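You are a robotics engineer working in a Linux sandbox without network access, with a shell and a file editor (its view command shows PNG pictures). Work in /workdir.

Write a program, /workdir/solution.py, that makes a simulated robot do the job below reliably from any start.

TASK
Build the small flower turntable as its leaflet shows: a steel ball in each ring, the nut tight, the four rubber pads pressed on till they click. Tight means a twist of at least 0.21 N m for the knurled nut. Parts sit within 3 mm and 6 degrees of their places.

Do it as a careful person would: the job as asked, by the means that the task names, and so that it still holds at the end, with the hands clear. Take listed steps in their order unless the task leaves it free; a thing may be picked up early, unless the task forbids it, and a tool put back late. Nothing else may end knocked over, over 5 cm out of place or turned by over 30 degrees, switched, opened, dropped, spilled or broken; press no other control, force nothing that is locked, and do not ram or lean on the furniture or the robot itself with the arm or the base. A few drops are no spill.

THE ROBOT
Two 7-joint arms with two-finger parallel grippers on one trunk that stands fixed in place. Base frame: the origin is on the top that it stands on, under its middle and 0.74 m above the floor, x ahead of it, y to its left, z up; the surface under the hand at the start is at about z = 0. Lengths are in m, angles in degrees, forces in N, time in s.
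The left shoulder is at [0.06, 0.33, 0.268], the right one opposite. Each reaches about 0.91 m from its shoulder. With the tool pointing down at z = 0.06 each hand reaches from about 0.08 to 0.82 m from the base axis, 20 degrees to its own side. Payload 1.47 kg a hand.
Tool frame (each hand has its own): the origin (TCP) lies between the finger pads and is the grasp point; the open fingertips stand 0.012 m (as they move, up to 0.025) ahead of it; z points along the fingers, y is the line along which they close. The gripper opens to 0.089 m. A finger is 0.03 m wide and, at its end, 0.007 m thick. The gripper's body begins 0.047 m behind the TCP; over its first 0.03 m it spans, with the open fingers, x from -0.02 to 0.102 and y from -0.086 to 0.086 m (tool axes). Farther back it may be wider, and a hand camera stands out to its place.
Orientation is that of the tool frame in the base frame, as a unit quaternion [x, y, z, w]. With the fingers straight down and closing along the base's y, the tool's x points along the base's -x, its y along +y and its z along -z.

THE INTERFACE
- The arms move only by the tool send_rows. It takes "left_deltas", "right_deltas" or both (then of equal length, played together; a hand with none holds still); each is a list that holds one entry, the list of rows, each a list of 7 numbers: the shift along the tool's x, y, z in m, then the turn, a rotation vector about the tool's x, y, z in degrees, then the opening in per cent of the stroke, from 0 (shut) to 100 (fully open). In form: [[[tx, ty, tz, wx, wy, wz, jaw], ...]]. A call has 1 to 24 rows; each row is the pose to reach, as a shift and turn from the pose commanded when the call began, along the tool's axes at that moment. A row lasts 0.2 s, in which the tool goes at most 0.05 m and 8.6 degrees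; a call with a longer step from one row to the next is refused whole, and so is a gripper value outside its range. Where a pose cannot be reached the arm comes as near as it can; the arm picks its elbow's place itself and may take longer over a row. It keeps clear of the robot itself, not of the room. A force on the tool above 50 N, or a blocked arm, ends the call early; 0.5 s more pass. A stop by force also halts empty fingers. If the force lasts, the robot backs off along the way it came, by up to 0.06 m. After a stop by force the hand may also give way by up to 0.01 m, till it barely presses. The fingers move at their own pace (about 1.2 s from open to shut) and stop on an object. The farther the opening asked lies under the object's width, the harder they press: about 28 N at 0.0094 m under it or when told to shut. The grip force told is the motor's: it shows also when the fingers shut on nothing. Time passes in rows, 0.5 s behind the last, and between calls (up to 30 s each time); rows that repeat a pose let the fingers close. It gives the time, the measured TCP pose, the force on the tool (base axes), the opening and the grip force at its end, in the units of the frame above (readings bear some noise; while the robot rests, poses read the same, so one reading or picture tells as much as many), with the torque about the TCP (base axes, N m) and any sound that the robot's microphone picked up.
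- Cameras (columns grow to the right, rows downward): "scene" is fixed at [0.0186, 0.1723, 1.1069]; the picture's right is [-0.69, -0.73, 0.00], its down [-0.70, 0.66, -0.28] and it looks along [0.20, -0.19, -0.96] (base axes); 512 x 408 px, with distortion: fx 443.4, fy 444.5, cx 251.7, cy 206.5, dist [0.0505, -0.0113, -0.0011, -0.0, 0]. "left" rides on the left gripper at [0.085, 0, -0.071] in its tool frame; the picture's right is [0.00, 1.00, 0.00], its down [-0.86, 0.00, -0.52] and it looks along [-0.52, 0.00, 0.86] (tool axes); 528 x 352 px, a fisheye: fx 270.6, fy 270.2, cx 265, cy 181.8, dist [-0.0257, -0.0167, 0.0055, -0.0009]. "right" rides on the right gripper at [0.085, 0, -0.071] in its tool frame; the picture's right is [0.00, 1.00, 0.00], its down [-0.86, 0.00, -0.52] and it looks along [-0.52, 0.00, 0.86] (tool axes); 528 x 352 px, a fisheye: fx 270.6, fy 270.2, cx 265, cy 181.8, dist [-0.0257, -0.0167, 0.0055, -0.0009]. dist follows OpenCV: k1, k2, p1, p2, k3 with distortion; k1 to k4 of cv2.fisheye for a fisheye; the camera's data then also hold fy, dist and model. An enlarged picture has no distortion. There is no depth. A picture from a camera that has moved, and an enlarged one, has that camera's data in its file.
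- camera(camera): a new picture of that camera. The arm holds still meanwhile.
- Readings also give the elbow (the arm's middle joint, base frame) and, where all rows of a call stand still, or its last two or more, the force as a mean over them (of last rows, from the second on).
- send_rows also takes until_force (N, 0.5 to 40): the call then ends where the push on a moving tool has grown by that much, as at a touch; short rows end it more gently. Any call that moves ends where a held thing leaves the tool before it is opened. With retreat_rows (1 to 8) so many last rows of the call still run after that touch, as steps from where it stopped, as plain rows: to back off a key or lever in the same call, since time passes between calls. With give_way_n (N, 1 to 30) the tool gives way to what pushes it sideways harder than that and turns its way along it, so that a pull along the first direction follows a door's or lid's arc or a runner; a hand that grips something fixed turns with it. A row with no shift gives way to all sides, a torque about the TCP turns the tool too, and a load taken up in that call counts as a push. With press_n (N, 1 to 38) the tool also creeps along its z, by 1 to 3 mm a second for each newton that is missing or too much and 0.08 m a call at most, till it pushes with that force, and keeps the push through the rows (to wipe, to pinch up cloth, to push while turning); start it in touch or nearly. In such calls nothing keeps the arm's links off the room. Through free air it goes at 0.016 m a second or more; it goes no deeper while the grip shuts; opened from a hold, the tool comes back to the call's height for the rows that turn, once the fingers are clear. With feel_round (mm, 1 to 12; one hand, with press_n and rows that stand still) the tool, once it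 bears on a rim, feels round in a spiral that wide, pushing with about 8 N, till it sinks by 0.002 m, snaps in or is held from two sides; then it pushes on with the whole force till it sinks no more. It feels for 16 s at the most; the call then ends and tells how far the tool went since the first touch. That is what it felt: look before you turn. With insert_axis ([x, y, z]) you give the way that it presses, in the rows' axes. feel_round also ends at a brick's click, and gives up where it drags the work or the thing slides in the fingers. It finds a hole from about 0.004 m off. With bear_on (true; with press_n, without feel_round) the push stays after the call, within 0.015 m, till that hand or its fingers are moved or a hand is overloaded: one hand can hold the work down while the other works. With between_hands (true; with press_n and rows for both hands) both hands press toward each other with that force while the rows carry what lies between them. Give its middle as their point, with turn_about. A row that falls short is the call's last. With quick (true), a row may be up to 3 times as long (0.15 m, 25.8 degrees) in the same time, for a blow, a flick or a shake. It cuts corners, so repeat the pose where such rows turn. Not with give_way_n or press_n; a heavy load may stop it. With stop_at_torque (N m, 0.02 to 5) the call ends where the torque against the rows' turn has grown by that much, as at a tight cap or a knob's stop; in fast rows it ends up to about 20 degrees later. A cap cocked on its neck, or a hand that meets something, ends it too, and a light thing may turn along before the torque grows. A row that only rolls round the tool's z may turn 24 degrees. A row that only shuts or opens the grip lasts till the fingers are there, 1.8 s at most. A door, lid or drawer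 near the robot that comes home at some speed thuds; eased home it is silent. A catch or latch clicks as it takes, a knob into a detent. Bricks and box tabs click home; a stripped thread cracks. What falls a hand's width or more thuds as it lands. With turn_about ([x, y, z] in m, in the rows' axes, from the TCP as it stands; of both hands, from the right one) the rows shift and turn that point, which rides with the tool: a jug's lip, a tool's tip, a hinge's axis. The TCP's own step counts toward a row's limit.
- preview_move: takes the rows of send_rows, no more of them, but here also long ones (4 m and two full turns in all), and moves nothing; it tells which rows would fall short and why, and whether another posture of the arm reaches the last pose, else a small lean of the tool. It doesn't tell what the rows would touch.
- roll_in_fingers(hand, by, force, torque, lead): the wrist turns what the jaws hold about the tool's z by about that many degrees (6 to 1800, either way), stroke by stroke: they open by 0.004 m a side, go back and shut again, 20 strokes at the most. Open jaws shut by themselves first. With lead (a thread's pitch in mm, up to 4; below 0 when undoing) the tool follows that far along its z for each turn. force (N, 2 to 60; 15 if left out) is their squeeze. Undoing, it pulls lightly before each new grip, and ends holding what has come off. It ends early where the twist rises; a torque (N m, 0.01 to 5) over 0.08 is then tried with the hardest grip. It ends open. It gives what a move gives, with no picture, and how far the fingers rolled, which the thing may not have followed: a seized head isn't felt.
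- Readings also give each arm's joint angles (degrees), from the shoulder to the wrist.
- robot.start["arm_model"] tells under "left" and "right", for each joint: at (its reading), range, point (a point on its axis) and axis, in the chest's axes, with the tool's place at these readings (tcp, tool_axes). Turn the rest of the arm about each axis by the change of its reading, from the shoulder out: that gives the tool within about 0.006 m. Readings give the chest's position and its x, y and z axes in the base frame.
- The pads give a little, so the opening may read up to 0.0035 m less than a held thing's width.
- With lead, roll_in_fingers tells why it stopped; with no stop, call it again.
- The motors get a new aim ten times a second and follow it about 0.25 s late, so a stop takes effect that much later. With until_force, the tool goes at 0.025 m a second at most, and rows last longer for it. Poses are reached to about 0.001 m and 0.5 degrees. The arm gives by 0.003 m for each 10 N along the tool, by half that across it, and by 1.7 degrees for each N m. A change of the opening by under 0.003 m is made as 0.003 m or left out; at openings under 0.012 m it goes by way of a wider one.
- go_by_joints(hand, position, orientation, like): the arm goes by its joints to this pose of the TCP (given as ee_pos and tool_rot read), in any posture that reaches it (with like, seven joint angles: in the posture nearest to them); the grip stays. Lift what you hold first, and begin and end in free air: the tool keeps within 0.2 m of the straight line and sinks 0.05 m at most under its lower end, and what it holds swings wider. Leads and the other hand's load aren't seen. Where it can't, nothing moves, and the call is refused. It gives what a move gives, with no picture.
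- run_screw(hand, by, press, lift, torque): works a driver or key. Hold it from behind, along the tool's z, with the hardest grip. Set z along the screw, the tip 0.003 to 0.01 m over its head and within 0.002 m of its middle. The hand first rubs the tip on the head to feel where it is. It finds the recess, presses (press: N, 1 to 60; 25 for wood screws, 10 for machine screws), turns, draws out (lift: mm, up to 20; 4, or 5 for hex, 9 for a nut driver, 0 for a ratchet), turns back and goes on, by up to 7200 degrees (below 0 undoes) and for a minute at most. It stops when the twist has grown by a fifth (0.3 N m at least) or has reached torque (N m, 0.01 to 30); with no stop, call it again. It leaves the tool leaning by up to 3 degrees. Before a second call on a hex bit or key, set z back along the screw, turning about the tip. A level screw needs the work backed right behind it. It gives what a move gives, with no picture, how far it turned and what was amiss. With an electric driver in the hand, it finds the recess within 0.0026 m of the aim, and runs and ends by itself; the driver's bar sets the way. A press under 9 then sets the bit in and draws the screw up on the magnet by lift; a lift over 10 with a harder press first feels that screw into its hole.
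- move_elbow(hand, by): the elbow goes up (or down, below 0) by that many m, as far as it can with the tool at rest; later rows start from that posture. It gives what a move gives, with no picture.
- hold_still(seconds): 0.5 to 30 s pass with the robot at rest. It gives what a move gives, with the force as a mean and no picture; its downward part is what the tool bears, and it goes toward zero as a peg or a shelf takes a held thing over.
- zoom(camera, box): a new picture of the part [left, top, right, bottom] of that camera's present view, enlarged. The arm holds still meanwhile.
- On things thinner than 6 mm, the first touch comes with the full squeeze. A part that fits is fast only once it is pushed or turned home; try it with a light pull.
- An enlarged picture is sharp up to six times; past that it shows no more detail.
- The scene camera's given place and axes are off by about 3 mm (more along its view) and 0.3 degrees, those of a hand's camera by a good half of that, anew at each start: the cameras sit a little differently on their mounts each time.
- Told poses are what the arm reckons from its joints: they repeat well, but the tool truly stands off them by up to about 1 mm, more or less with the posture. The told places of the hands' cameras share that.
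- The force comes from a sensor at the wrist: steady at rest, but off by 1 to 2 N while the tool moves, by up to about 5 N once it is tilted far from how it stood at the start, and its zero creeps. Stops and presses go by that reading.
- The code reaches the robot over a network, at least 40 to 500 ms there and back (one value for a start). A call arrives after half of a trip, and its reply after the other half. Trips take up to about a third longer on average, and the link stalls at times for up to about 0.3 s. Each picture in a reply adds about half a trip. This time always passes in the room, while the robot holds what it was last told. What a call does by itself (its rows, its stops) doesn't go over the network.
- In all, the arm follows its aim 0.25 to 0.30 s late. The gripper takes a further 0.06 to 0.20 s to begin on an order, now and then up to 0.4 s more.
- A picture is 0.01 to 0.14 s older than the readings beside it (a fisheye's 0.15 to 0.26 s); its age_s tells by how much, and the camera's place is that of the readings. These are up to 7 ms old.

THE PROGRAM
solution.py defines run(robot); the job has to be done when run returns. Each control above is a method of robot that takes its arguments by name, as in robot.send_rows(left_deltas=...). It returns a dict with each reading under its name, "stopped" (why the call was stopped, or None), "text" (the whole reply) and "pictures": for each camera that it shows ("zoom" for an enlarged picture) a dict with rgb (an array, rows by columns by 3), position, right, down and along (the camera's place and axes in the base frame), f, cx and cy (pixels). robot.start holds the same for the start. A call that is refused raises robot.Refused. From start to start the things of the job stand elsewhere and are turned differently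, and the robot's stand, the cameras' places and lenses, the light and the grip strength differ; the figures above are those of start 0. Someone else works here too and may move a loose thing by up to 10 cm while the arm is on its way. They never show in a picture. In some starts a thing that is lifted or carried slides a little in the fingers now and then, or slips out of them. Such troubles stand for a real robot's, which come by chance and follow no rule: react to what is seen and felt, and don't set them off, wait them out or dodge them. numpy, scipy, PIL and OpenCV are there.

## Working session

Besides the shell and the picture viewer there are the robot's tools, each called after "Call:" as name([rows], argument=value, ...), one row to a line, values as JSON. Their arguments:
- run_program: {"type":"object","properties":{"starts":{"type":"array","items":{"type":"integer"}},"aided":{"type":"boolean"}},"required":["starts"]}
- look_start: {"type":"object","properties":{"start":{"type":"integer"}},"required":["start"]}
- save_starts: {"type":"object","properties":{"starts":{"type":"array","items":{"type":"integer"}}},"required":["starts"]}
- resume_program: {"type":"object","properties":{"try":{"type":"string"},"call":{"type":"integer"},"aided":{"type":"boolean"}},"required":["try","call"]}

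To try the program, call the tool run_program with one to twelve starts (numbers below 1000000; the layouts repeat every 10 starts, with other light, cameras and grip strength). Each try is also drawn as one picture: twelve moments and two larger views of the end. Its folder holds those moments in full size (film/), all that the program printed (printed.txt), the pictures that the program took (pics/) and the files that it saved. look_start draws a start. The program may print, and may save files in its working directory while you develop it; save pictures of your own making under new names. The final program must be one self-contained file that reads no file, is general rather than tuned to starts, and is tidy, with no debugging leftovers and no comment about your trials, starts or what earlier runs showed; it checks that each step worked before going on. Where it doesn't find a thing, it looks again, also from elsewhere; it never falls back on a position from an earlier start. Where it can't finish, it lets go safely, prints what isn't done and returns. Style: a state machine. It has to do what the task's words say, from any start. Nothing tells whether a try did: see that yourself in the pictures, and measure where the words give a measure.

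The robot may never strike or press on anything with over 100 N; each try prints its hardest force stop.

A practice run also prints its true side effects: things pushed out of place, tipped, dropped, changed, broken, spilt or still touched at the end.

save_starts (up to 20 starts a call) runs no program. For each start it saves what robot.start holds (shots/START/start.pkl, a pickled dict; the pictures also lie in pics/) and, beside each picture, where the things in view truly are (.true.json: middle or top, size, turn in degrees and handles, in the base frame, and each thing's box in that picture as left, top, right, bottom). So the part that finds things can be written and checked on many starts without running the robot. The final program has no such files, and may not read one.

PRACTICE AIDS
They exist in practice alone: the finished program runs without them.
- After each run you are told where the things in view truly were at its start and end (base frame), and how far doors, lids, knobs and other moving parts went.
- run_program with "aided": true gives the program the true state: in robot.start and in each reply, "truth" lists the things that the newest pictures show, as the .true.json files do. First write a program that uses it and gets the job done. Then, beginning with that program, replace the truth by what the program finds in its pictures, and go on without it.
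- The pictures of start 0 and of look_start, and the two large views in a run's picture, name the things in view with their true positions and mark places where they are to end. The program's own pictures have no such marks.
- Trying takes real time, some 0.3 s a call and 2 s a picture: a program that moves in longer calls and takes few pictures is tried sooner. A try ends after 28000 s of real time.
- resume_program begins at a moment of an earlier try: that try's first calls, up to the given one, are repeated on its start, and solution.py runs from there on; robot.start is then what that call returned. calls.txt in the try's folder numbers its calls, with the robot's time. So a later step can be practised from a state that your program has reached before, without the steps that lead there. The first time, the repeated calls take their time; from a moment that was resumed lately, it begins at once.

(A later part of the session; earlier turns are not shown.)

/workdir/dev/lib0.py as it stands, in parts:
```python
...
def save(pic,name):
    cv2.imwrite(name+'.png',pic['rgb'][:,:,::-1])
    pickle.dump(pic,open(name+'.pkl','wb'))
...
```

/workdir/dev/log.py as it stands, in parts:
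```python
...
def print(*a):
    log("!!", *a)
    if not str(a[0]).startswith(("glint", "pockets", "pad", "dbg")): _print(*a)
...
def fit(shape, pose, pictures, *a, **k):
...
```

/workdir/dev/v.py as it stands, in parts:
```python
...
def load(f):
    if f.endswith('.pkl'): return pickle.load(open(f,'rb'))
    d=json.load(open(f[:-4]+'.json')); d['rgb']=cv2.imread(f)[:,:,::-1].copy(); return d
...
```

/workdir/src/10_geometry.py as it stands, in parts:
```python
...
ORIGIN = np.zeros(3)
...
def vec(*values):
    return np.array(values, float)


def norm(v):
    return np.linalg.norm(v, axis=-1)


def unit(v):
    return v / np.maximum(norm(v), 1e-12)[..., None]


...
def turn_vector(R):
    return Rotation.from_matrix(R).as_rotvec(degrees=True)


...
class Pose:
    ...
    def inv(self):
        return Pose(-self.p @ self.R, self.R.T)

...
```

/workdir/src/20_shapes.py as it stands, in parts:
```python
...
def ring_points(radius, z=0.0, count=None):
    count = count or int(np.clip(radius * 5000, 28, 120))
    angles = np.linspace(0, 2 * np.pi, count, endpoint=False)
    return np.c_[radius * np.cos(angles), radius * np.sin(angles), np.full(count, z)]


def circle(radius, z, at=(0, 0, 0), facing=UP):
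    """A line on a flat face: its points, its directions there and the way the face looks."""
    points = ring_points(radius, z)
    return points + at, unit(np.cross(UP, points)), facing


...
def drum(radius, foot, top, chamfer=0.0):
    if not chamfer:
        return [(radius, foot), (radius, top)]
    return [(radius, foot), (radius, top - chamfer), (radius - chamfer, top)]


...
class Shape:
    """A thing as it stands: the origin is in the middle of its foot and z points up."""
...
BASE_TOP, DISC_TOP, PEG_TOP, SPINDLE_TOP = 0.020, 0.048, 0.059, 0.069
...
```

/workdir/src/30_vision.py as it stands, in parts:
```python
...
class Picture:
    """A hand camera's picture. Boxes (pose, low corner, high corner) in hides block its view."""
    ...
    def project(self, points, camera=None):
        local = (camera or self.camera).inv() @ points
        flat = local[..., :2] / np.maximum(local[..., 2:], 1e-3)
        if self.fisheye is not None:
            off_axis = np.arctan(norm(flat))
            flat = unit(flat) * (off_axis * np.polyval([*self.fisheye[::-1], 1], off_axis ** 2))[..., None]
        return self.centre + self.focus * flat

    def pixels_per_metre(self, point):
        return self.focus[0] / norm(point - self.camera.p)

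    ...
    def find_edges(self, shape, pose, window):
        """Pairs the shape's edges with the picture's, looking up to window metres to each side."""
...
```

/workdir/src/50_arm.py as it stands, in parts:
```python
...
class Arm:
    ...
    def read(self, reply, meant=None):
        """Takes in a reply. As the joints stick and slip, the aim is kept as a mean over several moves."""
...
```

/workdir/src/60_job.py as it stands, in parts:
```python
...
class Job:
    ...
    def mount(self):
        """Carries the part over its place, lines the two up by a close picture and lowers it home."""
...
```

```bash
cd /workdir; cat dev/log.py dev/v.py dev/mont.py dev/build.sh; ls runs; ls runs/018_start6 | head -30; ls runs/018_start6/pics | wc -l
```

```text
# ---- development log
import time as _time
np.set_printoptions(precision=2, suppress=True, linewidth=200)
_LOG = open("log.txt", "w"); _N = [0]; _T = [0.0]; _print = print
def log(*a): _print(*a, file=_LOG, flush=True)
def print(*a):
    log("!!", *a)
    if not str(a[0]).startswith(("glint", "pockets", "pad", "dbg")): _print(*a)
_fit = fit
def fit(shape, pose, pictures, *a, **k):
    f = _fit(shape, pose, pictures, *a, **k); _N[0] += 1
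    log(f"    fit#{_N[0]} {shape.name} score {f.score:.2f} at {f.pose.p*1000} moved {(f.pose.p-pose.p)*1000} yaw {f.pose.yaw:.1f} tilt {f.pose.tilt:.1f}" + (f" mount {f.mount.p*1000} {turn_vector(f.mount.R)}" if norm(f.mount.p) else ""))
    pic = pictures[-1]; im = pic.rgb[:, :, ::-1].astype("u1").copy()
    placed = pic.camera @ f.mount.inv() @ pic.camera.inv() @ f.pose
    pts, px, ac, found = pic.find_edges(shape, placed, 0.0005)
    for (u, v), ok in zip(pic.project(placed @ pts), found):
        cv2.circle(im, (int(u*16), int(v*16)), 16, (0, 255, 0) if ok else (0, 0, 255), -1, cv2.LINE_AA, 4)
    cv2.imwrite(f"f{_N[0]:03d}_{shape.name[:6].replace(' ','')}.jpg", im)
    return f
_call = Arm.call
def _logged(self, control, **k):
    r = _call(self, control, **k)
    if "time" in r:
        _T[0] = r["time"]; s = self.side; rows = k.get(s + "_deltas", [[]])[0]
        opts = {a: b for a, b in k.items() if a in ("until_force", "press_n", "feel_round", "by", "torque")}
        log(f"  {r['time']:6.1f} {s[0]} {control[:5]} n={len(rows)} {opts or ''} p={vec(*r[s+'_ee_pos'])*1000} gap={r[s+'_finger_gap']*1000:.1f} F={r[s+'_ft_force']} q3,4,7={[r[s+'_joint angles'][i] for i in (2,3,6)]} {(r['stopped'] or '')[:90]} {r.get('heard') or ''}")
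    return r
Arm.call = _logged
def _wrap(name):
    f = getattr(Job, name)
    def g(self):
        log(f"== {name} {self.kind.name} t={_T[0]}")
        out = f(self)
        if name == "survey":
            for t in self.loose: t.shape is not BALL and log("    ", t.shape.name, t.pose.p*1000, round(t.pose.yaw))
            cv2.imwrite("terrain.png", (np.sqrt(self.terrain().heights()/0.35)*255).astype("u1")[::-1, ::-1])
        return out
    setattr(Job, name, g)
for _s in State:
    if hasattr(Job, _s.name.lower()): _wrap(_s.name.lower())

_glint = glint
def glint(picture, pose):
    g = _glint(picture, pose); log(f"    glint {g:.2f} at {pose.p*1000}"); return g
import sys,json,glob,pickle,time,os
exec(''.join(open(f).read() for f in sorted(glob.glob('/workdir/src/*.py'))))
np.set_printoptions(precision=4,suppress=True,linewidth=170)
def load(f):
    if f.endswith('.pkl'): return pickle.load(open(f,'rb'))
    d=json.load(open(f[:-4]+'.json')); d['rgb']=cv2.imread(f)[:,:,::-1].copy(); return d
def truth(s):
    T=[]
    for f in glob.glob(f'/workdir/shots/{s}/pics/*.true.json'):
        for t in json.load(open(f))['things']:
            if not any(t['name']==u['name'] and t['centre']==u['centre'] for u in T): T.append(t)
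    B=np.array([t['centre'] for t in T if t['name']=='steel ball'])
    if len(B)==8 and not any(t['name']=='ball block' for t in T):
        c=B.mean(0); ax=np.linalg.svd((B-c)[:,:2])[2][1]
        T.append(dict(name='ball block',centre=[c[0],c[1],0.007],foot_top_z=[0,0.014],yaw=bearing(ax)))
    return T
NAMES={'base':'green spindle base','bush':'brass bush','cage':'ball cage','ball':'steel ball','ball block':'ball block','disc':'plywood disc','washer':'thick washer','nut':'knurled nut','pad':'rubber pad'}
def overlay(pic,items,k=1.0,gain=1.0):
    im=(255*(pic.rgb[:,:,::-1]/255)**(1/gain)).astype('u1'); im=cv2.resize(im,None,fx=k,fy=k,interpolation=cv2.INTER_CUBIC)
    for shape,pose in items:
        pts,px,ac,found=pic.find_edges(shape,pose,0.0005)
        for (u,v),f in zip(pic.project(pose@pts),found):
            cv2.circle(im,(int(((u+.5)*k-.5)*16),int(((v+.5)*k-.5)*16)),14,(0,255,0) if f else (0,0,255),-1,cv2.LINE_AA,4)
    return im
def sheet(ims,cols,size,name='/tmp/m.png',labels=None):
    ims=[cv2.resize(i,(size,size*i.shape[0]//i.shape[1]),interpolation=cv2.INTER_AREA) for i in ims]; h=max(i.shape[0] for i in ims)
    W=np.zeros((h*((len(ims)+cols-1)//cols),size*cols,3),'u1')
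    for n,i in enumerate(ims):
        if labels: cv2.putText(i,str(labels[n]),(3,13),0,0.45,(0,255,255),1,cv2.LINE_AA)
        W[h*(n//cols):h*(n//cols)+i.shape[0],size*(n%cols):size*(n%cols+1)]=i
    cv2.imwrite(name,W)
import sys
from PIL import Image, ImageDraw
import numpy as np
def mont(files,out,cols=3,gain=1.0,size=528):
    rows=(len(files)+cols-1)//cols
    ims=[Image.open(f).convert('RGB') for f in files]
    ims=[im.resize((size,int(im.height*size/im.width))) for im in ims]
    h=max(im.height for im in ims)
    W=Image.new('RGB',(size*cols,h*rows))
    for i,(f,im) in enumerate(zip(files,ims)):
        if gain!=1: im=Image.fromarray((255*(np.array(im)/255.)**(1/gain)).astype('uint8'))
        ImageDraw.Draw(im).text((3,3),f.split('/')[-1],fill=(255,255,0))
        W.paste(im,(size*(i%cols),h*(i//cols)))
    W.save(out)
if __name__=='__main__':
    mont(sys.argv[5:],sys.argv[1],int(sys.argv[2]),float(sys.argv[3]),int(sys.argv[4]))
#!/bin/bash
cd /workdir; cat src/*.py "$@" > solution.py; python3 -m py_compile solution.py && wc -l solution.py
002_start0
003_start0
004_start3
005_start0
006_start6
007_start6
008_start0
009_start6
010_start6
011_start15
011_start16
011_start17
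011_start18
011_start5
011_start8
012_start16
012_start17
012_start18
012_start5
013_start6
014_start0
014_start1
014_start15
014_start18
014_start2
014_start3
014_start4
014_start9
015_start6
016_start6
017_start6
018_start6
calls.txt
f001_base.jpg
f002_base.jpg
f003_base.jpg
f004_base.jpg
f005_base.jpg
f006_base.jpg
f007_base.jpg
f008_base.jpg
f009_base.jpg
f010_base.jpg
f011_base.jpg
f012_base.jpg
f013_base.jpg
f014_base.jpg
f015_base.jpg
f016_base.jpg
f017_base.jpg
f018_base.jpg
f019_base.jpg
f020_base.jpg
f021_base.jpg
f022_base.jpg
f023_base.jpg
f024_base.jpg
f025_bush.jpg
f026_bush.jpg
f027_bush.jpg
f028_pin.jpg
f029_base.jpg
662
```

View /workdir/start0/pics/000_scene.png

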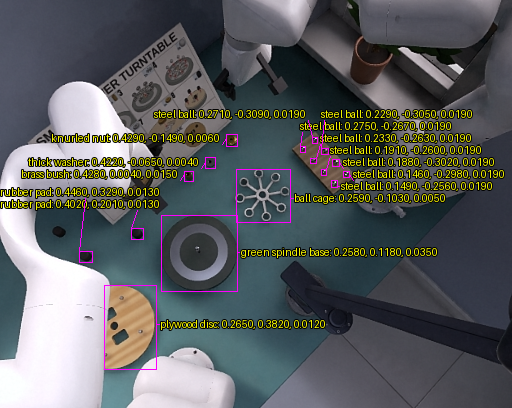

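```bash
cd /workdir; sed -n 1,130p runs/018_start6/log.txt | cut -c1-190
```

```text
== survey bush t=0.0
     0.8 r send_ n=1  p=[ 407.2 -484.3  297. ] gap=88.8 F=[0.0, 0.0, -0.1] q3,4,7=[35.4, 124.5, 143.0]  
     2.4 r send_ n=4  p=[ 406.9 -484.8  420.4] gap=88.8 F=[-0.1, -0.3, 0.1] q3,4,7=[32.7, 101.7, 145.2]  
     3.3 l send_ n=1  p=[458.  -63.2 223.6] gap=88.8 F=[0.0, 0.3, 0.0] q3,4,7=[13.8, 95.3, -132.4]  
     4.9 l send_ n=5  p=[457.6 -63.1 420. ] gap=88.8 F=[0.1, 0.0, -0.3] q3,4,7=[15.5, 53.2, -132.1]  
    10.3 r go_by n=0  p=[ 300.  -330.1  520. ] gap=88.8 F=[-0.3, -0.4, 0.2] q3,4,7=[-0.8, 95.4, -89.2]  
    13.1 l go_by n=0  p=[301.1 329.7 520.4] gap=88.8 F=[-0.1, -0.1, 0.0] q3,4,7=[-0.2, 95.0, -90.1]  
    14.7 r go_by n=0  p=[320.3 -68.4 352.5] gap=88.8 F=[-0.3, -0.5, 0.3] q3,4,7=[0.6, 125.1, -52.5]  
    16.3 r go_by n=0  p=[ 320.  -241.3  354.9] gap=88.8 F=[-0.1, -0.2, 0.1] q3,4,7=[-0.8, 132.3, -79.6]  
    17.9 r go_by n=0  p=[ 320.  -394.9  357.3] gap=88.8 F=[-0.1, -0.4, 0.1] q3,4,7=[0.5, 128.8, -111.6]  
    19.6 r go_by n=0  p=[ 300.1 -329.6  520. ] gap=88.8 F=[-0.4, -0.2, 0.1] q3,4,7=[-0.1, 95.2, -90.2]  
    22.1 l go_by n=0  p=[320.3  68.8 352.8] gap=88.8 F=[-0.1, 0.0, 0.0] q3,4,7=[0.4, 125.1, -52.9]  
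    24.4 l go_by n=0  p=[320.5 240.6 355. ] gap=88.8 F=[0.0, 0.0, 0.1] q3,4,7=[-0.6, 132.0, -79.6]  
    26.1 l go_by n=0  p=[320.1 394.4 358.1] gap=88.8 F=[0.1, 0.2, -0.2] q3,4,7=[-0.1, 128.5, -110.8]  
    27.9 l go_by n=0  p=[300.3 329.  520.5] gap=88.8 F=[0.0, 0.2, -0.1] q3,4,7=[0.0, 94.9, -90.1]  
     cage [ 285. -255.    0.] 2
     disc [276. 192.   0.] -75
     ball block [ 318. -432.    0.] -55
     nut [ 456. -282.    0.] 0
     bush [ 426. -156.    0.] 0
     pad [438.  181.5   0. ] 0
     pad [466.5 321.    0. ] 0
     pad [520.5 177.    0. ] 0
     pad [454.5  96.    0. ] 0
     washer [ 412.5 -214.5    0. ] 0
== calibrate bush t=27.9
    49.9 l send_ n=17  p=[290.4 -41.1 169.3] gap=88.8 F=[-0.1, 0.4, 0.1] q3,4,7=[34.8, 129.4, -93.0]  
    51.0 l hold_ n=0  p=[290.4 -41.  169.3] gap=88.8 F=[0.3, 0.4, -0.2] q3,4,7=[34.8, 129.4, -93.0]  
    fit#1 base score 0.90 at [289.52 -41.94   0.7 ] moved [-0.48  0.06  0.7 ] yaw 0.0 tilt 0.2
    52.8 l send_ n=4  p=[289.2 -41.6 102.6] gap=39.9 F=[0.0, 0.2, 0.2] q3,4,7=[34.7, 134.1, -87.6]  
    57.7 l send_ n=21 {'until_force': 3.0} p=[290.1 -42.2  44. ] gap=39.9 F=[0.0, 0.5, 0.6] q3,4,7=[31.3, 135.4, -80.6] stopped in row 21 (left hand): the force on the tool changed by as muc
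    59.7 l send_ n=6  p=[289.4 -42.2 114.1] gap=39.9 F=[0.1, 0.1, 0.0] q3,4,7=[35.4, 133.5, -88.6]  
    61.3 l send_ n=1  p=[289.5 -42.2 113.9] gap=88.8 F=[-0.2, 0.3, -0.1] q3,4,7=[35.4, 133.5, -88.6]  
    66.2 l go_by n=0  p=[289.8 -42.2 115.4] gap=88.8 F=[0.1, 0.2, 0.0] q3,4,7=[6.4, 133.2, 115.0]  
    67.3 l hold_ n=0  p=[289.7 -42.2 115.3] gap=88.8 F=[0.0, 0.4, -0.1] q3,4,7=[6.4, 133.2, 115.0]  
    fit#2 base score 0.71 at [288.32 -41.65   1.75] moved [0.79 0.29 1.15] yaw -2.8 tilt 0.3
    70.8 l go_by n=0  p=[289.9 -42.5 115.6] gap=88.8 F=[0.1, 0.2, 0.1] q3,4,7=[11.8, 133.2, 0.8]  
    71.9 l hold_ n=0  p=[289.9 -42.5 115.5] gap=88.8 F=[0.2, 0.1, 0.0] q3,4,7=[11.8, 133.2, 0.9]  
    fit#3 base score 0.79 at [288.79 -41.16   1.02] moved [-0.73  0.78  0.42] yaw 0.6 tilt 0.2
    75.2 l go_by n=0  p=[289.8 -43.  115.2] gap=88.8 F=[0.0, 0.3, 0.0] q3,4,7=[3.9, 132.9, -115.2]  
    76.3 l hold_ n=0  p=[289.8 -43.  115.1] gap=88.8 F=[0.0, 0.4, -0.4] q3,4,7=[3.9, 132.9, -115.1]  
    fit#4 base score 0.72 at [289.06 -42.08   1.46] moved [-0.46 -0.14  0.86] yaw 3.4 tilt 0.3
    fit#5 base score 0.83 at [288.74 -41.75   0.6 ] moved [-0.79  0.19  0.  ] yaw 0.0 tilt 0.1 mount [-0.3  -0.47  0.09] [0.05 0.18 0.12]
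== calibrate bush t=76.3
    80.6 l send_ n=16  p=[327.4 221.1 400.2] gap=88.8 F=[0.1, 0.2, -0.1] q3,4,7=[-5.5, 119.6, -63.6]  
    82.1 l go_by n=0  p=[300.  329.9 520.1] gap=88.8 F=[0.0, 0.4, -0.1] q3,4,7=[-0.1, 95.2, -89.7]  
    85.9 r send_ n=16  p=[289.  -41.4 171.3] gap=88.8 F=[-0.3, -0.3, 0.2] q3,4,7=[31.1, 142.6, -92.5]  
    87.0 r hold_ n=0  p=[289.2 -41.4 171.6] gap=88.8 F=[-0.2, -0.3, 0.2] q3,4,7=[31.0, 142.6, -92.5]  
    fit#6 base score 0.90 at [286.81 -42.91  -1.91] moved [ 1.29 -0.97 -2.51] yaw 0.5 tilt 0.2
    88.8 r send_ n=4  p=[287.4 -43.1 103.1] gap=39.9 F=[-0.2, -0.3, 0.4] q3,4,7=[33.4, 147.8, -89.3]  
    93.6 r send_ n=21 {'until_force': 3.0} p=[286.9 -42.8  44.1] gap=39.9 F=[-0.1, -0.6, 1.4] q3,4,7=[33.9, 150.2, -81.1] stopped in row 21 (right hand): the force on the tool changed by as 
    95.6 r send_ n=6  p=[286.8 -43.  114.2] gap=39.9 F=[-0.3, -0.1, 0.0] q3,4,7=[32.8, 147.4, -90.1]  
    97.3 r send_ n=1  p=[286.9 -43.1 114. ] gap=88.8 F=[-0.2, -0.2, 0.0] q3,4,7=[32.8, 147.3, -90.0]  
    98.8 r go_by n=0  p=[287.3 -43.3 115.4] gap=88.8 F=[-0.1, -0.1, 0.5] q3,4,7=[0.2, 147.8, -115.2]  
    99.9 r hold_ n=0  p=[287.2 -43.3 115.5] gap=88.8 F=[-0.2, -0.2, 0.4] q3,4,7=[0.4, 147.8, -115.1]  
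    fit#7 base score 0.62 at [287.2  -43.21  -1.  ] moved [ 2.39 -0.29 -1.71] yaw 3.3 tilt 0.4
   103.2 r go_by n=0  p=[286.9 -42.9 115.9] gap=88.8 F=[-0.2, -0.2, 0.5] q3,4,7=[2.1, 147.5, -0.1]  
   104.3 r hold_ n=0  p=[286.9 -42.8 115.9] gap=88.8 F=[-0.1, -0.1, 0.5] q3,4,7=[2.1, 147.5, -0.2]  
    fit#8 base score 0.53 at [287.24 -39.8   -0.8 ] moved [-1.57 -0.89 -1.5 ] yaw 3.8 tilt 0.4
   107.3 r send_ n=10  p=[241.4 -90.  329.9] gap=88.8 F=[-0.5, -0.1, 0.4] q3,4,7=[3.4, 142.8, 6.6]  
   108.1 r send_ n=1  p=[241.2 -89.9 329.7] gap=88.8 F=[-0.4, -0.2, 0.5] q3,4,7=[3.5, 142.7, 6.7]  
    fit#9 base score 0.72 at [287.24 -39.59  -0.04] moved [ 0.43  0.32 -0.04] yaw -5.8 tilt 0.0
!! CALIBRATE: the base has been moved.
== recover bush t=108.1
== calibrate bush t=108.1
   110.8 r send_ n=8  p=[286.5 -39.7 170.2] gap=88.8 F=[-0.3, -0.3, 0.5] q3,4,7=[4.5, 142.8, 5.7]  
   112.0 r hold_ n=0  p=[286.5 -39.7 170.5] gap=88.8 F=[-0.2, -0.3, 0.4] q3,4,7=[4.5, 142.9, 5.7]  
    fit#10 base score 0.90 at [286.99 -39.89  -1.7 ] moved [-0.25 -0.3  -1.65] yaw -0.6 tilt 0.2
   113.6 r send_ n=4  p=[287.8 -40.9 103.3] gap=39.9 F=[-0.1, -0.2, 0.5] q3,4,7=[5.1, 147.7, 5.9]  
   118.5 r send_ n=21 {'until_force': 3.0} p=[286.9 -40.6  44. ] gap=39.9 F=[-0.3, -0.3, 1.1] q3,4,7=[5.6, 149.9, 7.1] stopped in row 21 (right hand): the force on the tool changed by as muc
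   120.3 r send_ n=6  p=[287.1 -40.6 114.2] gap=39.9 F=[-0.1, 0.0, 0.9] q3,4,7=[5.9, 147.2, 5.7]  
   122.0 r send_ n=1  p=[287.  -40.4 114.1] gap=88.8 F=[0.0, -0.2, 0.6] q3,4,7=[5.9, 147.2, 5.7]  
   125.2 r go_by n=0  p=[286.8 -40.1 115.7] gap=88.8 F=[-0.4, 0.0, 0.2] q3,4,7=[-2.6, 147.2, -114.4]  
   126.3 r hold_ n=0  p=[286.8 -40.1 115.6] gap=88.8 F=[-0.3, 0.0, 0.3] q3,4,7=[-2.6, 147.2, -114.3]  
    fit#11 base score 0.62 at [287.16 -43.29  -0.87] moved [ 2.17  0.6  -1.47] yaw -3.3 tilt 0.4
   129.6 r go_by n=0  p=[287.  -40.2 114.9] gap=88.8 F=[-0.4, -0.1, 0.6] q3,4,7=[3.8, 147.0, -1.0]  
   130.7 r hold_ n=0  p=[286.9 -40.2 114.9] gap=88.8 F=[-0.4, 0.0, 0.6] q3,4,7=[3.8, 147.0, -1.1]  
    fit#12 base score 0.47 at [287.27 -39.91  -0.72] moved [-1.72 -0.02 -1.32] yaw -3.7 tilt 0.5
   133.7 r send_ n=10  p=[240.5 -86.1 330.3] gap=88.8 F=[-0.2, -0.1, 0.3] q3,4,7=[3.9, 142.4, 7.8]  
   134.6 r send_ n=1  p=[240.6 -85.8 330.3] gap=88.8 F=[-0.1, -0.1, 0.3] q3,4,7=[3.9, 142.3, 7.8]  
    fit#13 base score 0.71 at [286.92 -39.87  -0.04] moved [-0.07  0.01 -0.04] yaw -5.7 tilt 0.0
!! CALIBRATE: the base has been moved.
== recover bush t=134.6
== calibrate bush t=134.6
   137.2 r send_ n=8  p=[286.3 -39.8 170.9] gap=88.8 F=[-0.2, 0.2, 0.6] q3,4,7=[3.8, 142.8, 5.7]  
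   138.4 r hold_ n=0  p=[286.3 -39.6 170.9] gap=88.8 F=[-0.2, 0.1, 0.6] q3,4,7=[3.8, 142.8, 5.7]  
    fit#14 base score 0.90 at [286.87 -40.38  -1.74] moved [-0.05 -0.51 -1.7 ] yaw -0.8 tilt 0.2
   140.1 r send_ n=4  p=[286.3 -39.7 103.2] gap=39.9 F=[-0.1, -0.2, 0.5] q3,4,7=[4.6, 148.0, 6.2]  
   144.9 r send_ n=21 {'until_force': 3.0} p=[286.4 -39.4  43.9] gap=39.9 F=[-0.1, -0.4, 0.9] q3,4,7=[5.1, 150.0, 7.4] stopped in row 21 (right hand): the force on the tool changed by as muc
   146.8 r send_ n=6  p=[286.1 -40.5 113.6] gap=39.9 F=[0.0, 0.0, 0.7] q3,4,7=[5.4, 147.6, 6.0]  
   148.4 r send_ n=1  p=[286.1 -40.4 113.4] gap=88.8 F=[-0.1, -0.1, 0.6] q3,4,7=[5.4, 147.6, 6.0]  
   151.7 r go_by n=0  p=[286.6 -40.6 115.1] gap=88.8 F=[-0.2, -0.2, 0.6] q3,4,7=[-3.4, 147.2, -114.5]  
   152.8 r hold_ n=0  p=[286.6 -40.6 115.1] gap=88.8 F=[-0.1, -0.2, 0.5] q3,4,7=[-3.4, 147.2, -114.5]  
    fit#15 base score 0.62 at [287.21 -43.28  -1.1 ] moved [ 2.34 -0.9  -1.6 ] yaw 2.8 tilt 0.4
   156.1 r go_by n=0  p=[286.7 -39.9 115. ] gap=88.8 F=[-0.2, 0.0, 0.6] q3,4,7=[3.1, 147.3, -0.5]  
   157.2 r hold_ n=0  p=[286.8 -40.  115. ] gap=88.8 F=[-0.2, 0.0, 0.8] q3,4,7=[3.1, 147.3, -0.6]  
    fit#16 base score 0.58 at [287.14 -39.97  -0.81] moved [-1.73 -1.59 -1.31] yaw 3.6 tilt 0.4
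   160.5 r go_by n=0  p=[287.2 -40.5 115.5] gap=88.8 F=[-0.4, -0.2, 0.6] q3,4,7=[4.2, 147.3, 114.2]  
   161.6 r hold_ n=0  p=[287.1 -40.4 115.5] gap=88.8 F=[-0.4, -0.3, 0.6] q3,4,7=[4.2, 147.3, 114.2]  
    fit#17 base score 0.54 at [290.27 -41.43  -0.78] moved [-0.6   0.95 -1.28] yaw 3.4 tilt 0.3
   164.6 r send_ n=10  p=[254.3  16.4 330.2] gap=88.8 F=[-0.4, 0.2, 0.3] q3,4,7=[13.8, 109.6, 126.8]  
   165.4 r send_ n=1  p=[254.3  16.3 330.4] gap=88.8 F=[0.0, -0.2, 0.7] q3,4,7=[13.8, 109.6, 126.8]  
    fit#18 base score 0.66 at [290.76 -40.96  -0.05] moved [ 0.89 -0.58 -0.05] yaw -6.0 tilt 0.0
!! CALIBRATE: the base has been moved.
== recover bush t=165.4
== survey bush t=165.4
   171.4 r send_ n=24  p=[ 330.7 -219.6  401.4] gap=88.8 F=[0.1, -0.1, 0.6] q3,4,7=[-32.1, 117.0, -39.8]  
   173.8 r go_by n=0  p=[ 299.8 -329.7  519.5] gap=88.8 F=[-0.1, -0.2, 0.6] q3,4,7=[-0.2, 95.4, -89.6]  
   174.6 r send_ n=1  p=[ 299.7 -329.8  519.5] gap=88.8 F=[-0.1, -0.1, 0.7] q3,4,7=[-0.3, 95.4, -89.5]  
   175.4 l send_ n=1  p=[300.4 329.5 519.8] gap=88.8 F=[-0.1, 0.1, 0.0] q3,4,7=[-0.1, 95.2, -89.6]  
   176.3 r go_by n=0  p=[ 299.7 -329.8  519.5] gap=88.8 F=[-0.1, -0.1, 0.7] q3,4,7=[-0.3, 95.4, -89.5]  
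   177.2 l go_by n=0  p=[300.3 329.5 519.8] gap=88.8 F=[0.1, 0.1, 0.0] q3,4,7=[-0.1, 95.2, -89.6]  
   178.8 r go_by n=0  p=[320.2 -68.3 352.9] gap=88.8 F=[-0.2, -0.1, 0.6] q3,4,7=[0.6, 124.9, -52.6]  
   180.5 r go_by n=0  p=[ 319.7 -241.6  355.3] gap=88.8 F=[0.1, 0.1, 0.6] q3,4,7=[-1.0, 132.3, -79.4]  
   182.2 r go_by n=0  p=[ 319.9 -394.4  357.8] gap=88.8 F=[-0.3, -0.3, 0.6] q3,4,7=[0.5, 128.7, -111.3]  
   183.9 r go_by n=0  p=[ 299.8 -329.9  519.5] gap=88.8 F=[-0.3, -0.2, 0.6] q3,4,7=[0.0, 95.5, -89.7]  
   185.5 l go_by n=0  p=[320.4  67.3 352.5] gap=88.8 F=[0.4, -0.6, 0.2] q3,4,7=[0.5, 125.1, -52.6]  
   187.1 l go_by n=0  p=[320.  241.7 355.4] gap=88.8 F=[0.0, -0.3, 0.0] q3,4,7=[-1.1, 132.3, -79.8]  
   188.7 l go_by n=0  p=[320.1 394.1 358.1] gap=88.8 F=[0.3, -0.1, -0.1] q3,4,7=[-0.3, 128.8, -110.9]  
   191.2 l go_by n=0  p=[300.6 330.5 520. ] gap=88.8 F=[0.1, 0.1, -0.2] q3,4,7=[-0.1, 95.0, -89.8]  
     cage [ 285. -252.    0.] 2
     disc [276. 192.   0.] -70
     ball block [ 318. -432.    0.] -55
     nut [ 456. -282.    0.] 0
     bush [ 426.  -154.5    0. ] 0
     pad [435.  181.5   0. ] 0
     pad [465.  319.5   0. ] 0
     pad [519.  175.5   0. ] 0
     pad [454.5  96.    0. ] 0
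     washer [ 412.5 -213.     0. ] 0
```

```bash
cd /workdir; R=runs/018_start6; python3 dev/mont.py /tmp/m.png 2 1.5 700 $R/f006_base.jpg $R/f008_base.jpg $R/f012_base.jpg $R/f003_base.jpg; python3 -c "
from PIL import Image; print(Image.open('$R/f008_base.jpg').size)"; ls $R/pics | head -40
```

```text
(528, 528)
000_left.json
000_left.png
000_right.json
000_right.png
000_scene.json
000_scene.png
009_right.json
009_right.png
012_right.json
012_right.png
014_right.json
014_right.png
018_left.json
018_left.png
020_left.json
020_left.png
022_left.json
022_left.png
028_zoom.json
028_zoom.png
037_zoom.json
037_zoom.png
041_zoom.json
041_zoom.png
044_zoom.json
044_zoom.png
051_zoom.json
051_zoom.png
060_zoom.json
060_zoom.png
064_zoom.json
064_zoom.png
067_zoom.json
067_zoom.png
068_zoom.json
068_zoom.png
072_zoom.json
072_zoom.png
081_zoom.json
081_zoom.png
```

View /tmp/m.png

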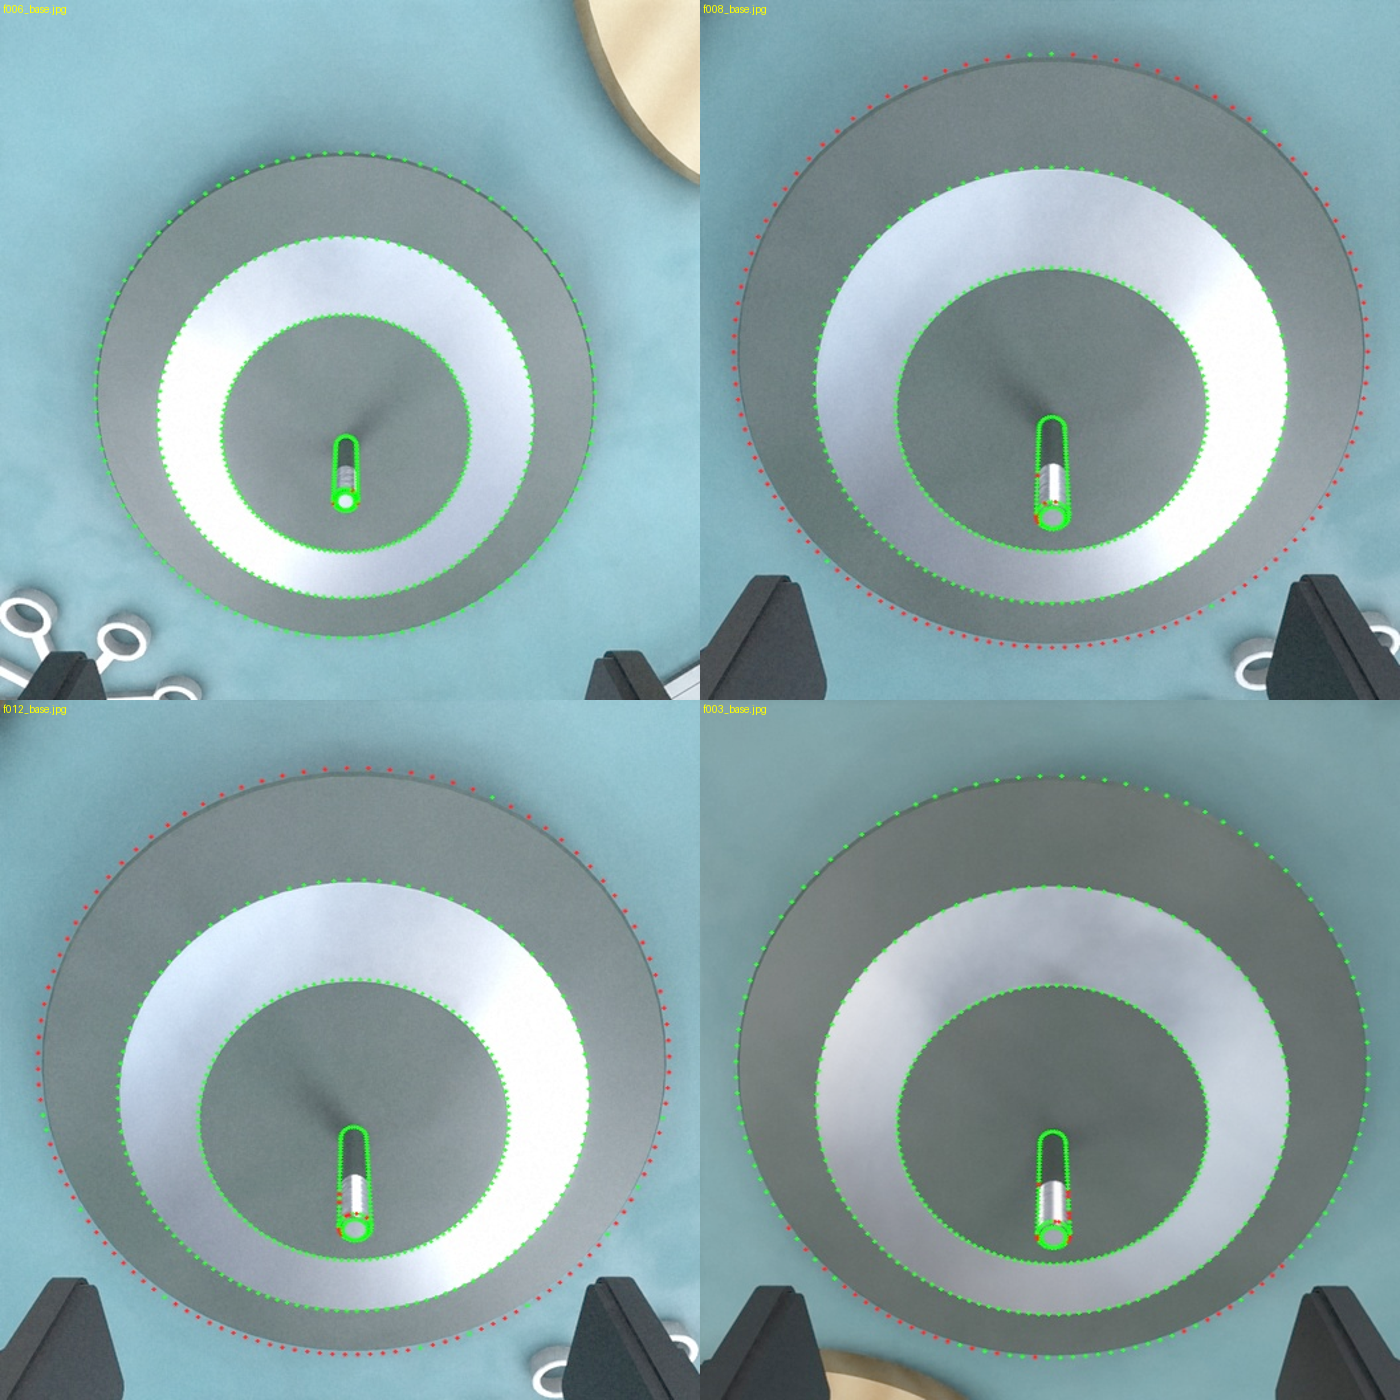

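```bash
cd /workdir; R=runs/018_start6; sed -n 1,70p $R/calls.txt | cut -c1-120 | grep -n -i "zoom\|camera"; cat $R/pics/064_zoom.json; python3 - <<'E'
from PIL import Image
im=Image.open('/workdir/runs/018_start6/pics/064_zoom.png'); print(im.size)
im.crop((200,20,330,90)).resize((1040,560),Image.BICUBIC).point(lambda v:255*(v/255)**0.6).save('/tmp/m.png')
E
```

```text
8:8 14.8 s camera
10:10 16.4 s camera
12:12 18.0 s camera
15:15 22.2 s camera
17:17 24.5 s camera
19:19 26.2 s camera
23:23 51.1 s zoom
30:30 67.4 s zoom
33:33 72.0 s zoom
36:36 76.4 s zoom
41:41 87.2 s zoom
48:48 100.0 s zoom
51:51 104.5 s zoom
54:54 108.2 s zoom
55:55 108.4 s zoom
58:58 112.1 s zoom
65:65 126.4 s zoom
68:68 130.9 s zoom
{"position": [0.3384, 0.0248, 0.1864], "right": [0.7859, -0.6184, 0.0027], "down": [-0.5297, -0.6709, 0.5189], "along": [-0.3191, -0.4093, -0.8548], "f": 450.7, "cx": 266.5, "cy": 362.8, "age_s": 0.204}(528, 528)
```

View /tmp/m.png

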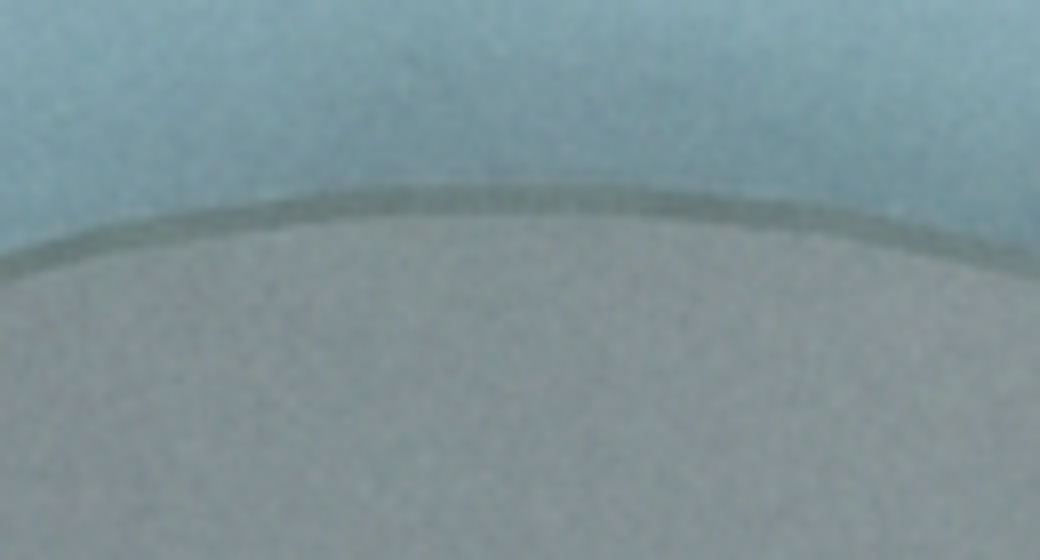

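```bash
cd /workdir; cat > /tmp/b.py <<'E'
exec(open('/workdir/dev/v.py').read())
R='/workdir/runs/018_start6/pics/'
sets={'l':(['028','037','041','044'],vec(.2887,-.0417,.0006)),'r':(['051','060','064','072','081'],vec(.288,-.0415,.0007))}
def mk(Ro,c,r1,r2,zr):
    return Shape("base","plain",0.095,BASE_TOP,solids=[(drum(Ro,0,BASE_TOP,c),ORIGIN),(drum(0.004,BASE_TOP,SPINDLE_TOP,0.001),ORIGIN)],lines=[circle(r1,BASE_TOP+zr),circle(r2,BASE_TOP+zr)],face=ring_points(0.060,BASE_TOP,16))
for k,(fs,c0) in sets.items():
    pics=[Picture(load(R+f+'_zoom.png')) for f in fs]
    for Ro,c in [(.095,0),(.095,.001),(.095,.0015),(.095,.002),(.095,.0025),(.0945,.0015)]:
        S=mk(Ro,c,.048,.072,0)
        f=fit(S,Pose(c0),pics,vec(0.01,0.01,0,0.3,0.3,0),0.004,mount_freedom=vec(0.002,0.002,0.003,0.2,0.2,0.2))
        # radial residual per circle
        res={}
        for p in pics:
            placed=p.camera@f.mount.inv()@p.camera.inv()@f.pose
            pts,px,ac,ok=p.find_edges(S,placed,0.0008)
            pr=p.project(placed@pts); out=unit(p.project(placed@(pts+1e-4*unit(pts*(1,1,0))))-pr)
            d=((px-pr)*out).sum(1)/p.pixels_per_metre(placed.p)*1000
            for q,dd,o in zip(pts,d,ok):
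                if o: res.setdefault((round(norm(q[:2])*1000,1),round(q[2]*1000,1)),[]).append(dd)
        print(k,Ro,c,round(f.score,2),f.pose.p*1000,f.mount.p*1000,turn_vector(f.mount.R),{a:(len(b),round(float(np.median(b)),2)) for a,b in sorted(res.items()) if len(b)>40})
E
python3 /tmp/b.py | sed 's/np.float64//g'
```

```text
l 0.095 0 0.83 [288.7357 -41.7483   0.6   ] [-0.3042 -0.4651  0.0897] [0.0498 0.1767 0.117 ] {((3.0), (69.0)): (112, 0.0), ((4.0), (20.0)): (55, 0.03), ((4.0), (68.0)): (92, -0.16), ((48.0), (20.0)): (480, -0.05), ((72.0), (20.0)): (480, 0.15), ((95.0), (20.0)): (406, -0.29)}
l 0.095 0.001 0.92 [288.7665 -41.7228   0.6   ] [-0.1415 -0.5829  0.2444] [0.0158 0.1208 0.1282] {((3.0), (69.0)): (112, -0.01), ((4.0), (20.0)): (56, 0.04), ((4.0), (68.0)): (92, -0.17), ((48.0), (20.0)): (480, -0.09), ((72.0), (20.0)): (480, 0.08), ((94.0), (20.0)): (457, -0.02), ((95.0), (19.0)): (413, -0.02)}
l 0.095 0.0015 0.85 [288.7554 -41.7261   0.6   ] [-0.1909 -0.5816  0.4938] [0.0355 0.1356 0.1149] {((3.0), (69.0)): (112, -0.01), ((4.0), (20.0)): (56, 0.06), ((4.0), (68.0)): (90, -0.22), ((48.0), (20.0)): (480, -0.16), ((72.0), (20.0)): (480, -0.01), ((93.5), (20.0)): (411, 0.32), ((95.0), (18.5)): (413, 0.03)}
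l 0.095 0.002 0.79 [288.7693 -41.7202   0.6   ] [-0.2406 -0.3964  0.6168] [0.1078 0.1526 0.1061] {((3.0), (69.0)): (112, -0.0), ((4.0), (20.0)): (56, 0.1), ((4.0), (68.0)): (90, -0.22), ((48.0), (20.0)): (480, -0.19), ((72.0), (20.0)): (480, -0.05), ((93.0), (20.0)): (243, 0.34), ((95.0), (18.0)): (416, 0.18)}
l 0.095 0.0025 0.67 [288.7591 -41.7443   0.6   ] [-0.1962 -0.5326  0.4721] [0.0451 0.1385 0.1149] {((3.0), (69.0)): (112, -0.01), ((4.0), (20.0)): (56, 0.05), ((4.0), (68.0)): (89, -0.2), ((48.0), (20.0)): (480, -0.15), ((72.0), (20.0)): (480, -0.01), ((92.5), (20.0)): (112, 0.66), ((95.0), (17.5)): (389, 0.37)}
l 0.0945 0.0015 0.67 [288.7932 -41.7215   0.6   ] [-0.2669 -0.5408  1.1719] [0.0331 0.1654 0.1088] {((3.0), (69.0)): (112, -0.02), ((4.0), (20.0)): (55, -0.04), ((4.0), (68.0)): (87, -0.23), ((48.0), (20.0)): (480, -0.31), ((72.0), (20.0)): (480, -0.26), ((93.0), (20.0)): (340, 0.39), ((94.5), (18.5)): (416, 0.2)}
r 0.095 0 0.86 [288.3117 -41.5445   0.7   ] [ 1.3185  1.9149 -1.9783] [0.1133 0.1514 0.1116] {((3.0), (69.0)): (140, -0.02), ((4.0), (20.0)): (66, -0.01), ((4.0), (68.0)): (126, -0.25), ((48.0), (20.0)): (600, -0.03), ((72.0), (20.0)): (600, 0.16), ((95.0), (20.0)): (544, -0.27)}
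r 0.095 0.001 0.96 [288.2952 -41.5474   0.7   ] [ 1.3377  1.8823 -1.8093] [0.1071 0.1389 0.0948] {((3.0), (69.0)): (140, -0.01), ((4.0), (20.0)): (66, -0.03), ((4.0), (68.0)): (126, -0.29), ((48.0), (20.0)): (600, -0.08), ((72.0), (20.0)): (600, 0.11), ((94.0), (20.0)): (600, -0.05), ((95.0), (19.0)): (542, 0.02)}
r 0.095 0.0015 0.89 [288.2895 -41.5622   0.7   ] [ 1.3072  1.7909 -1.4952] [0.103  0.1439 0.0925] {((3.0), (69.0)): (140, -0.03), ((4.0), (20.0)): (66, 0.01), ((4.0), (68.0)): (122, -0.28), ((48.0), (20.0)): (600, -0.16), ((72.0), (20.0)): (600, -0.01), ((93.5), (20.0)): (593, 0.31), ((95.0), (18.5)): (543, 0.04)}
r 0.095 0.002 0.81 [288.3339 -41.5978   0.7   ] [ 1.2592  1.9474 -1.3788] [0.1629 0.1601 0.1084] {((3.0), (69.0)): (140, -0.02), ((4.0), (20.0)): (66, 0.05), ((4.0), (68.0)): (120, -0.31), ((48.0), (20.0)): (600, -0.21), ((72.0), (20.0)): (600, -0.05), ((93.0), (20.0)): (335, 0.41), ((95.0), (18.0)): (543, 0.18)}
r 0.095 0.0025 0.68 [288.311  -41.5476   0.7   ] [ 1.2518  1.9553 -1.5596] [0.1428 0.1615 0.1098] {((3.0), (69.0)): (140, -0.02), ((4.0), (20.0)): (66, -0.01), ((4.0), (68.0)): (124, -0.29), ((48.0), (20.0)): (600, -0.16), ((72.0), (20.0)): (600, -0.0), ((92.5), (20.0)): (134, 0.66), ((95.0), (17.5)): (538, 0.32)}
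r 0.0945 0.0015 0.72 [288.2393 -41.5282   0.7   ] [ 1.2332  2.0503 -0.7798] [0.1851 0.1681 0.0862] {((3.0), (69.0)): (140, -0.05), ((4.0), (20.0)): (66, -0.07), ((4.0), (68.0)): (121, -0.31), ((48.0), (20.0)): (600, -0.33), ((72.0), (20.0)): (600, -0.27), ((93.0), (20.0)): (491, 0.43), ((94.5), (18.5)): (543, 0.2)}
```

```bash
cd /workdir; R=runs/018_start6; grep -n "^==\|^!!" $R/log.txt | awk '{printf "%s | ", $0}' | cut -c1-5000; echo; ls $R/*cage.jpg
```

```text
1:== survey bush t=0.0 | 26:== calibrate bush t=27.9 | 44:== calibrate bush t=76.3 | 63:!! CALIBRATE: the base has been moved. | 64:== recover bush t=108.1 | 65:== calibrate bush t=108.1 | 82:!! CALIBRATE: the base has been moved. | 83:== recover bush t=134.6 | 84:== calibrate bush t=134.6 | 104:!! CALIBRATE: the base has been moved. | 105:== recover bush t=165.4 | 106:== survey bush t=165.4 | 131:== calibrate bush t=191.2 | 149:== calibrate bush t=235.0 | 150:== inspect bush t=235.0 | 154:== approach bush t=236.9 | 157:== pick bush t=240.0 | 164:== mount bush t=250.2 | 174:== inspect bush t=266.9 | 178:== approach cage t=268.7 | 181:== pick cage t=271.9 | 188:== mount cage t=280.0 | 200:== inspect cage t=312.0 | 205:== approach ball t=313.9 | 209:== approach ball t=318.6 | 213:== pick ball t=319.7 | 219:== mount ball t=327.3 | 228:== inspect ball t=340.5 | 240:== approach ball t=342.4 | 244:== pick ball t=346.7 | 250:== mount ball t=354.5 | 259:== inspect ball t=367.1 | 271:== approach ball t=369.4 | 275:== pick ball t=374.2 | 282:== mount ball t=382.6 | 290:== inspect ball t=395.6 | 302:== approach ball t=397.5 | 306:== pick ball t=402.1 | 313:== mount ball t=410.5 | 321:== inspect ball t=423.4 | 333:== approach ball t=425.3 | 337:== pick ball t=431.0 | 344:== mount ball t=439.6 | 353:== inspect ball t=452.9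 | 366:!! INSPECT: a ball isn't in its place. | 367:== recover ball t=456.4 | 368:== calibrate ball t=456.4 | 369:== inspect ball t=456.4 | 381:!! INSPECT: a ball isn't in its place. | 382:== recover ball t=457.7 | 383:== calibrate ball t=457.7 | 384:== inspect ball t=457.7 | 396:== approach ball t=459.0 | 401:== pick ball t=466.2 | 407:== mount ball t=473.8 | 415:== inspect ball t=485.7 | 427:== approach ball t=487.8 | 431:== pick ball t=492.4 | 439:== mount ball t=501.7 | 447:== inspect ball t=513.9 | 459:!! INSPECT: a ball isn't in its place. | 460:== recover ball t=515.8 | 461:== survey ball t=515.8 | 484:== calibrate ball t=539.8 | 485:== inspect ball t=539.8 | 497:== approach disc t=560.9 | 501:== pick disc t=566.7 | 508:== mount disc t=576.1 | 519:== inspect disc t=591.1 | 523:== approach washer t=592.6 | 526:== inspect washer t=597.9 | 530:== approach washer t=601.6 | 534:== pick washer t=606.7 | 541:== mount washer t=614.9 | 552:== inspect washer t=628.3 | 556:== approach nut t=629.8 | 559:== pick nut t=633.5 | 567:== mount nut t=642.9 | 574:== tighten nut t=650.7 | 579:== inspect nut t=804.3 | 584:!! INSPECT: a nut isn't in its place. | 585:== recover nut t=807.0 | 586:== calibrate nut t=807.0 | 587:== inspect nut t=807.0 | 591:== approach nut t=808.2 | 592:== search nut t=808.2 | 645:!! SEARCH: the nut is nowhere to be seen. | 646:== recover nut t=930.3 | 647:== calibrate nut t=930.3 | 648:== inspect nut t=930.3 | 652:== approach pad t=935.5 | 657:== pick pad t=942.9 | 665:== mount pad t=953.9 | 673:!! pad snap [ 1.42 -0.38 -1.88] | 676:== inspect pad t=968.0 | 684:== approach pad t=971.3 | 688:== pick pad t=976.0 | 696:== mount pad t=987.0 | 706:!! pad  [ 1.51 -3.84  0.34] | 709:!! MOUNT: the left arm didn't get through: out of reach. | 710:== recover pad t=1003.9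 | 713:== calibrate pad t=1006.4 | 714:== inspect pad t=1006.4 | 731:!! INSPECT: the turntable isn't as it was left. | 732:== recover pad t=1024.5 | 733:== calibrate pad t=1024.5 | 734:== inspect pad t=1024.5 | 741:== approach pad t=1027.9 | 746:== pick pad t=1036.3 | 752:== mount pad t=1045.9 | 760:!! pad  [ 2.5  -2.81  0.25] | 763:!! MOUNT: the left arm didn't get through: out of reach. | 764:== recover pad t=1057.8 | 767:== calibrate pad t=1060.3 | 768:== inspect pad t=1060.3 | 775:== approach pad t=1062.0 | 779:== pick pad t=1065.9 | 787:== mount pad t=1076.9 | 797:!! pad  [ 1.16 -1.35  0.01] | 800:!! MOUNT: the left arm didn't get through: out of reach. | 801:== recover pad t=1092.3 | 804:== calibrate pad t=1094.6 | 805:== inspect pad t=1094.6 | 871:!! INSPECT: the disc is nowhere to be seen. | 872:== recover pad t=1216.4 | 873:== calibrate pad t=1216.4 | 874:== inspect pad t=1216.4 | 943:!! INSPECT: the disc is nowhere to be seen. | 944:== recover pad t=1348.3 | 945:== survey pad t=1348.3 | 962:== calibrate pad t=1376.0 | 963:== inspect pad t=1376.0 | 1031:!! INSPECT: the disc is nowhere to be seen. | 1032:== recover pad t=1522.2 | 1033:== calibrate pad t=1522.2 | 1034:== inspect pad t=1522.2 | 1103:!! INSPECT: the disc is nowhere to be seen. | 1104:== recover pad t=1651.8 | 1105:== calibrate pad t=1651.8 | 1106:== inspect pad t=1651.8 | 1174:!! INSPECT: the disc is nowhere to be seen. | 1175:== recover pad t=1782.0 | 1176:== survey pad t=1782.0 | 1193:== calibrate pad t=1809.8 | 1194:== inspect pad t=1809.8 | 1261:!! INSPECT: the disc is nowhere to be seen. | 1262:== recover pad t=1956.6 | 1263:== calibrate pad t=1956.6 | 1264:== inspect pad t=1956.6 | 1332:!! INSPECT: the disc is nowhere to be seen. | 1333:== recover pad t=2086.6 | 1334:== calibrate pad t=2086.6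 | 1335:== inspect pad t=2086.6 | 1404:!! INSPECT: the disc is 

runs/018_start6/f031_cage.jpg
runs/018_start6/f032_cage.jpg
runs/018_start6/f035_cage.jpg
runs/018_start6/f036_cage.jpg
runs/018_start6/f040_cage.jpg
runs/018_start6/f043_cage.jpg
runs/018_start6/f046_cage.jpg
runs/018_start6/f049_cage.jpg
runs/018_start6/f052_cage.jpg
runs/018_start6/f054_cage.jpg
runs/018_start6/f056_cage.jpg
runs/018_start6/f059_cage.jpg
runs/018_start6/f062_cage.jpg
runs/018_start6/f064_cage.jpg
```

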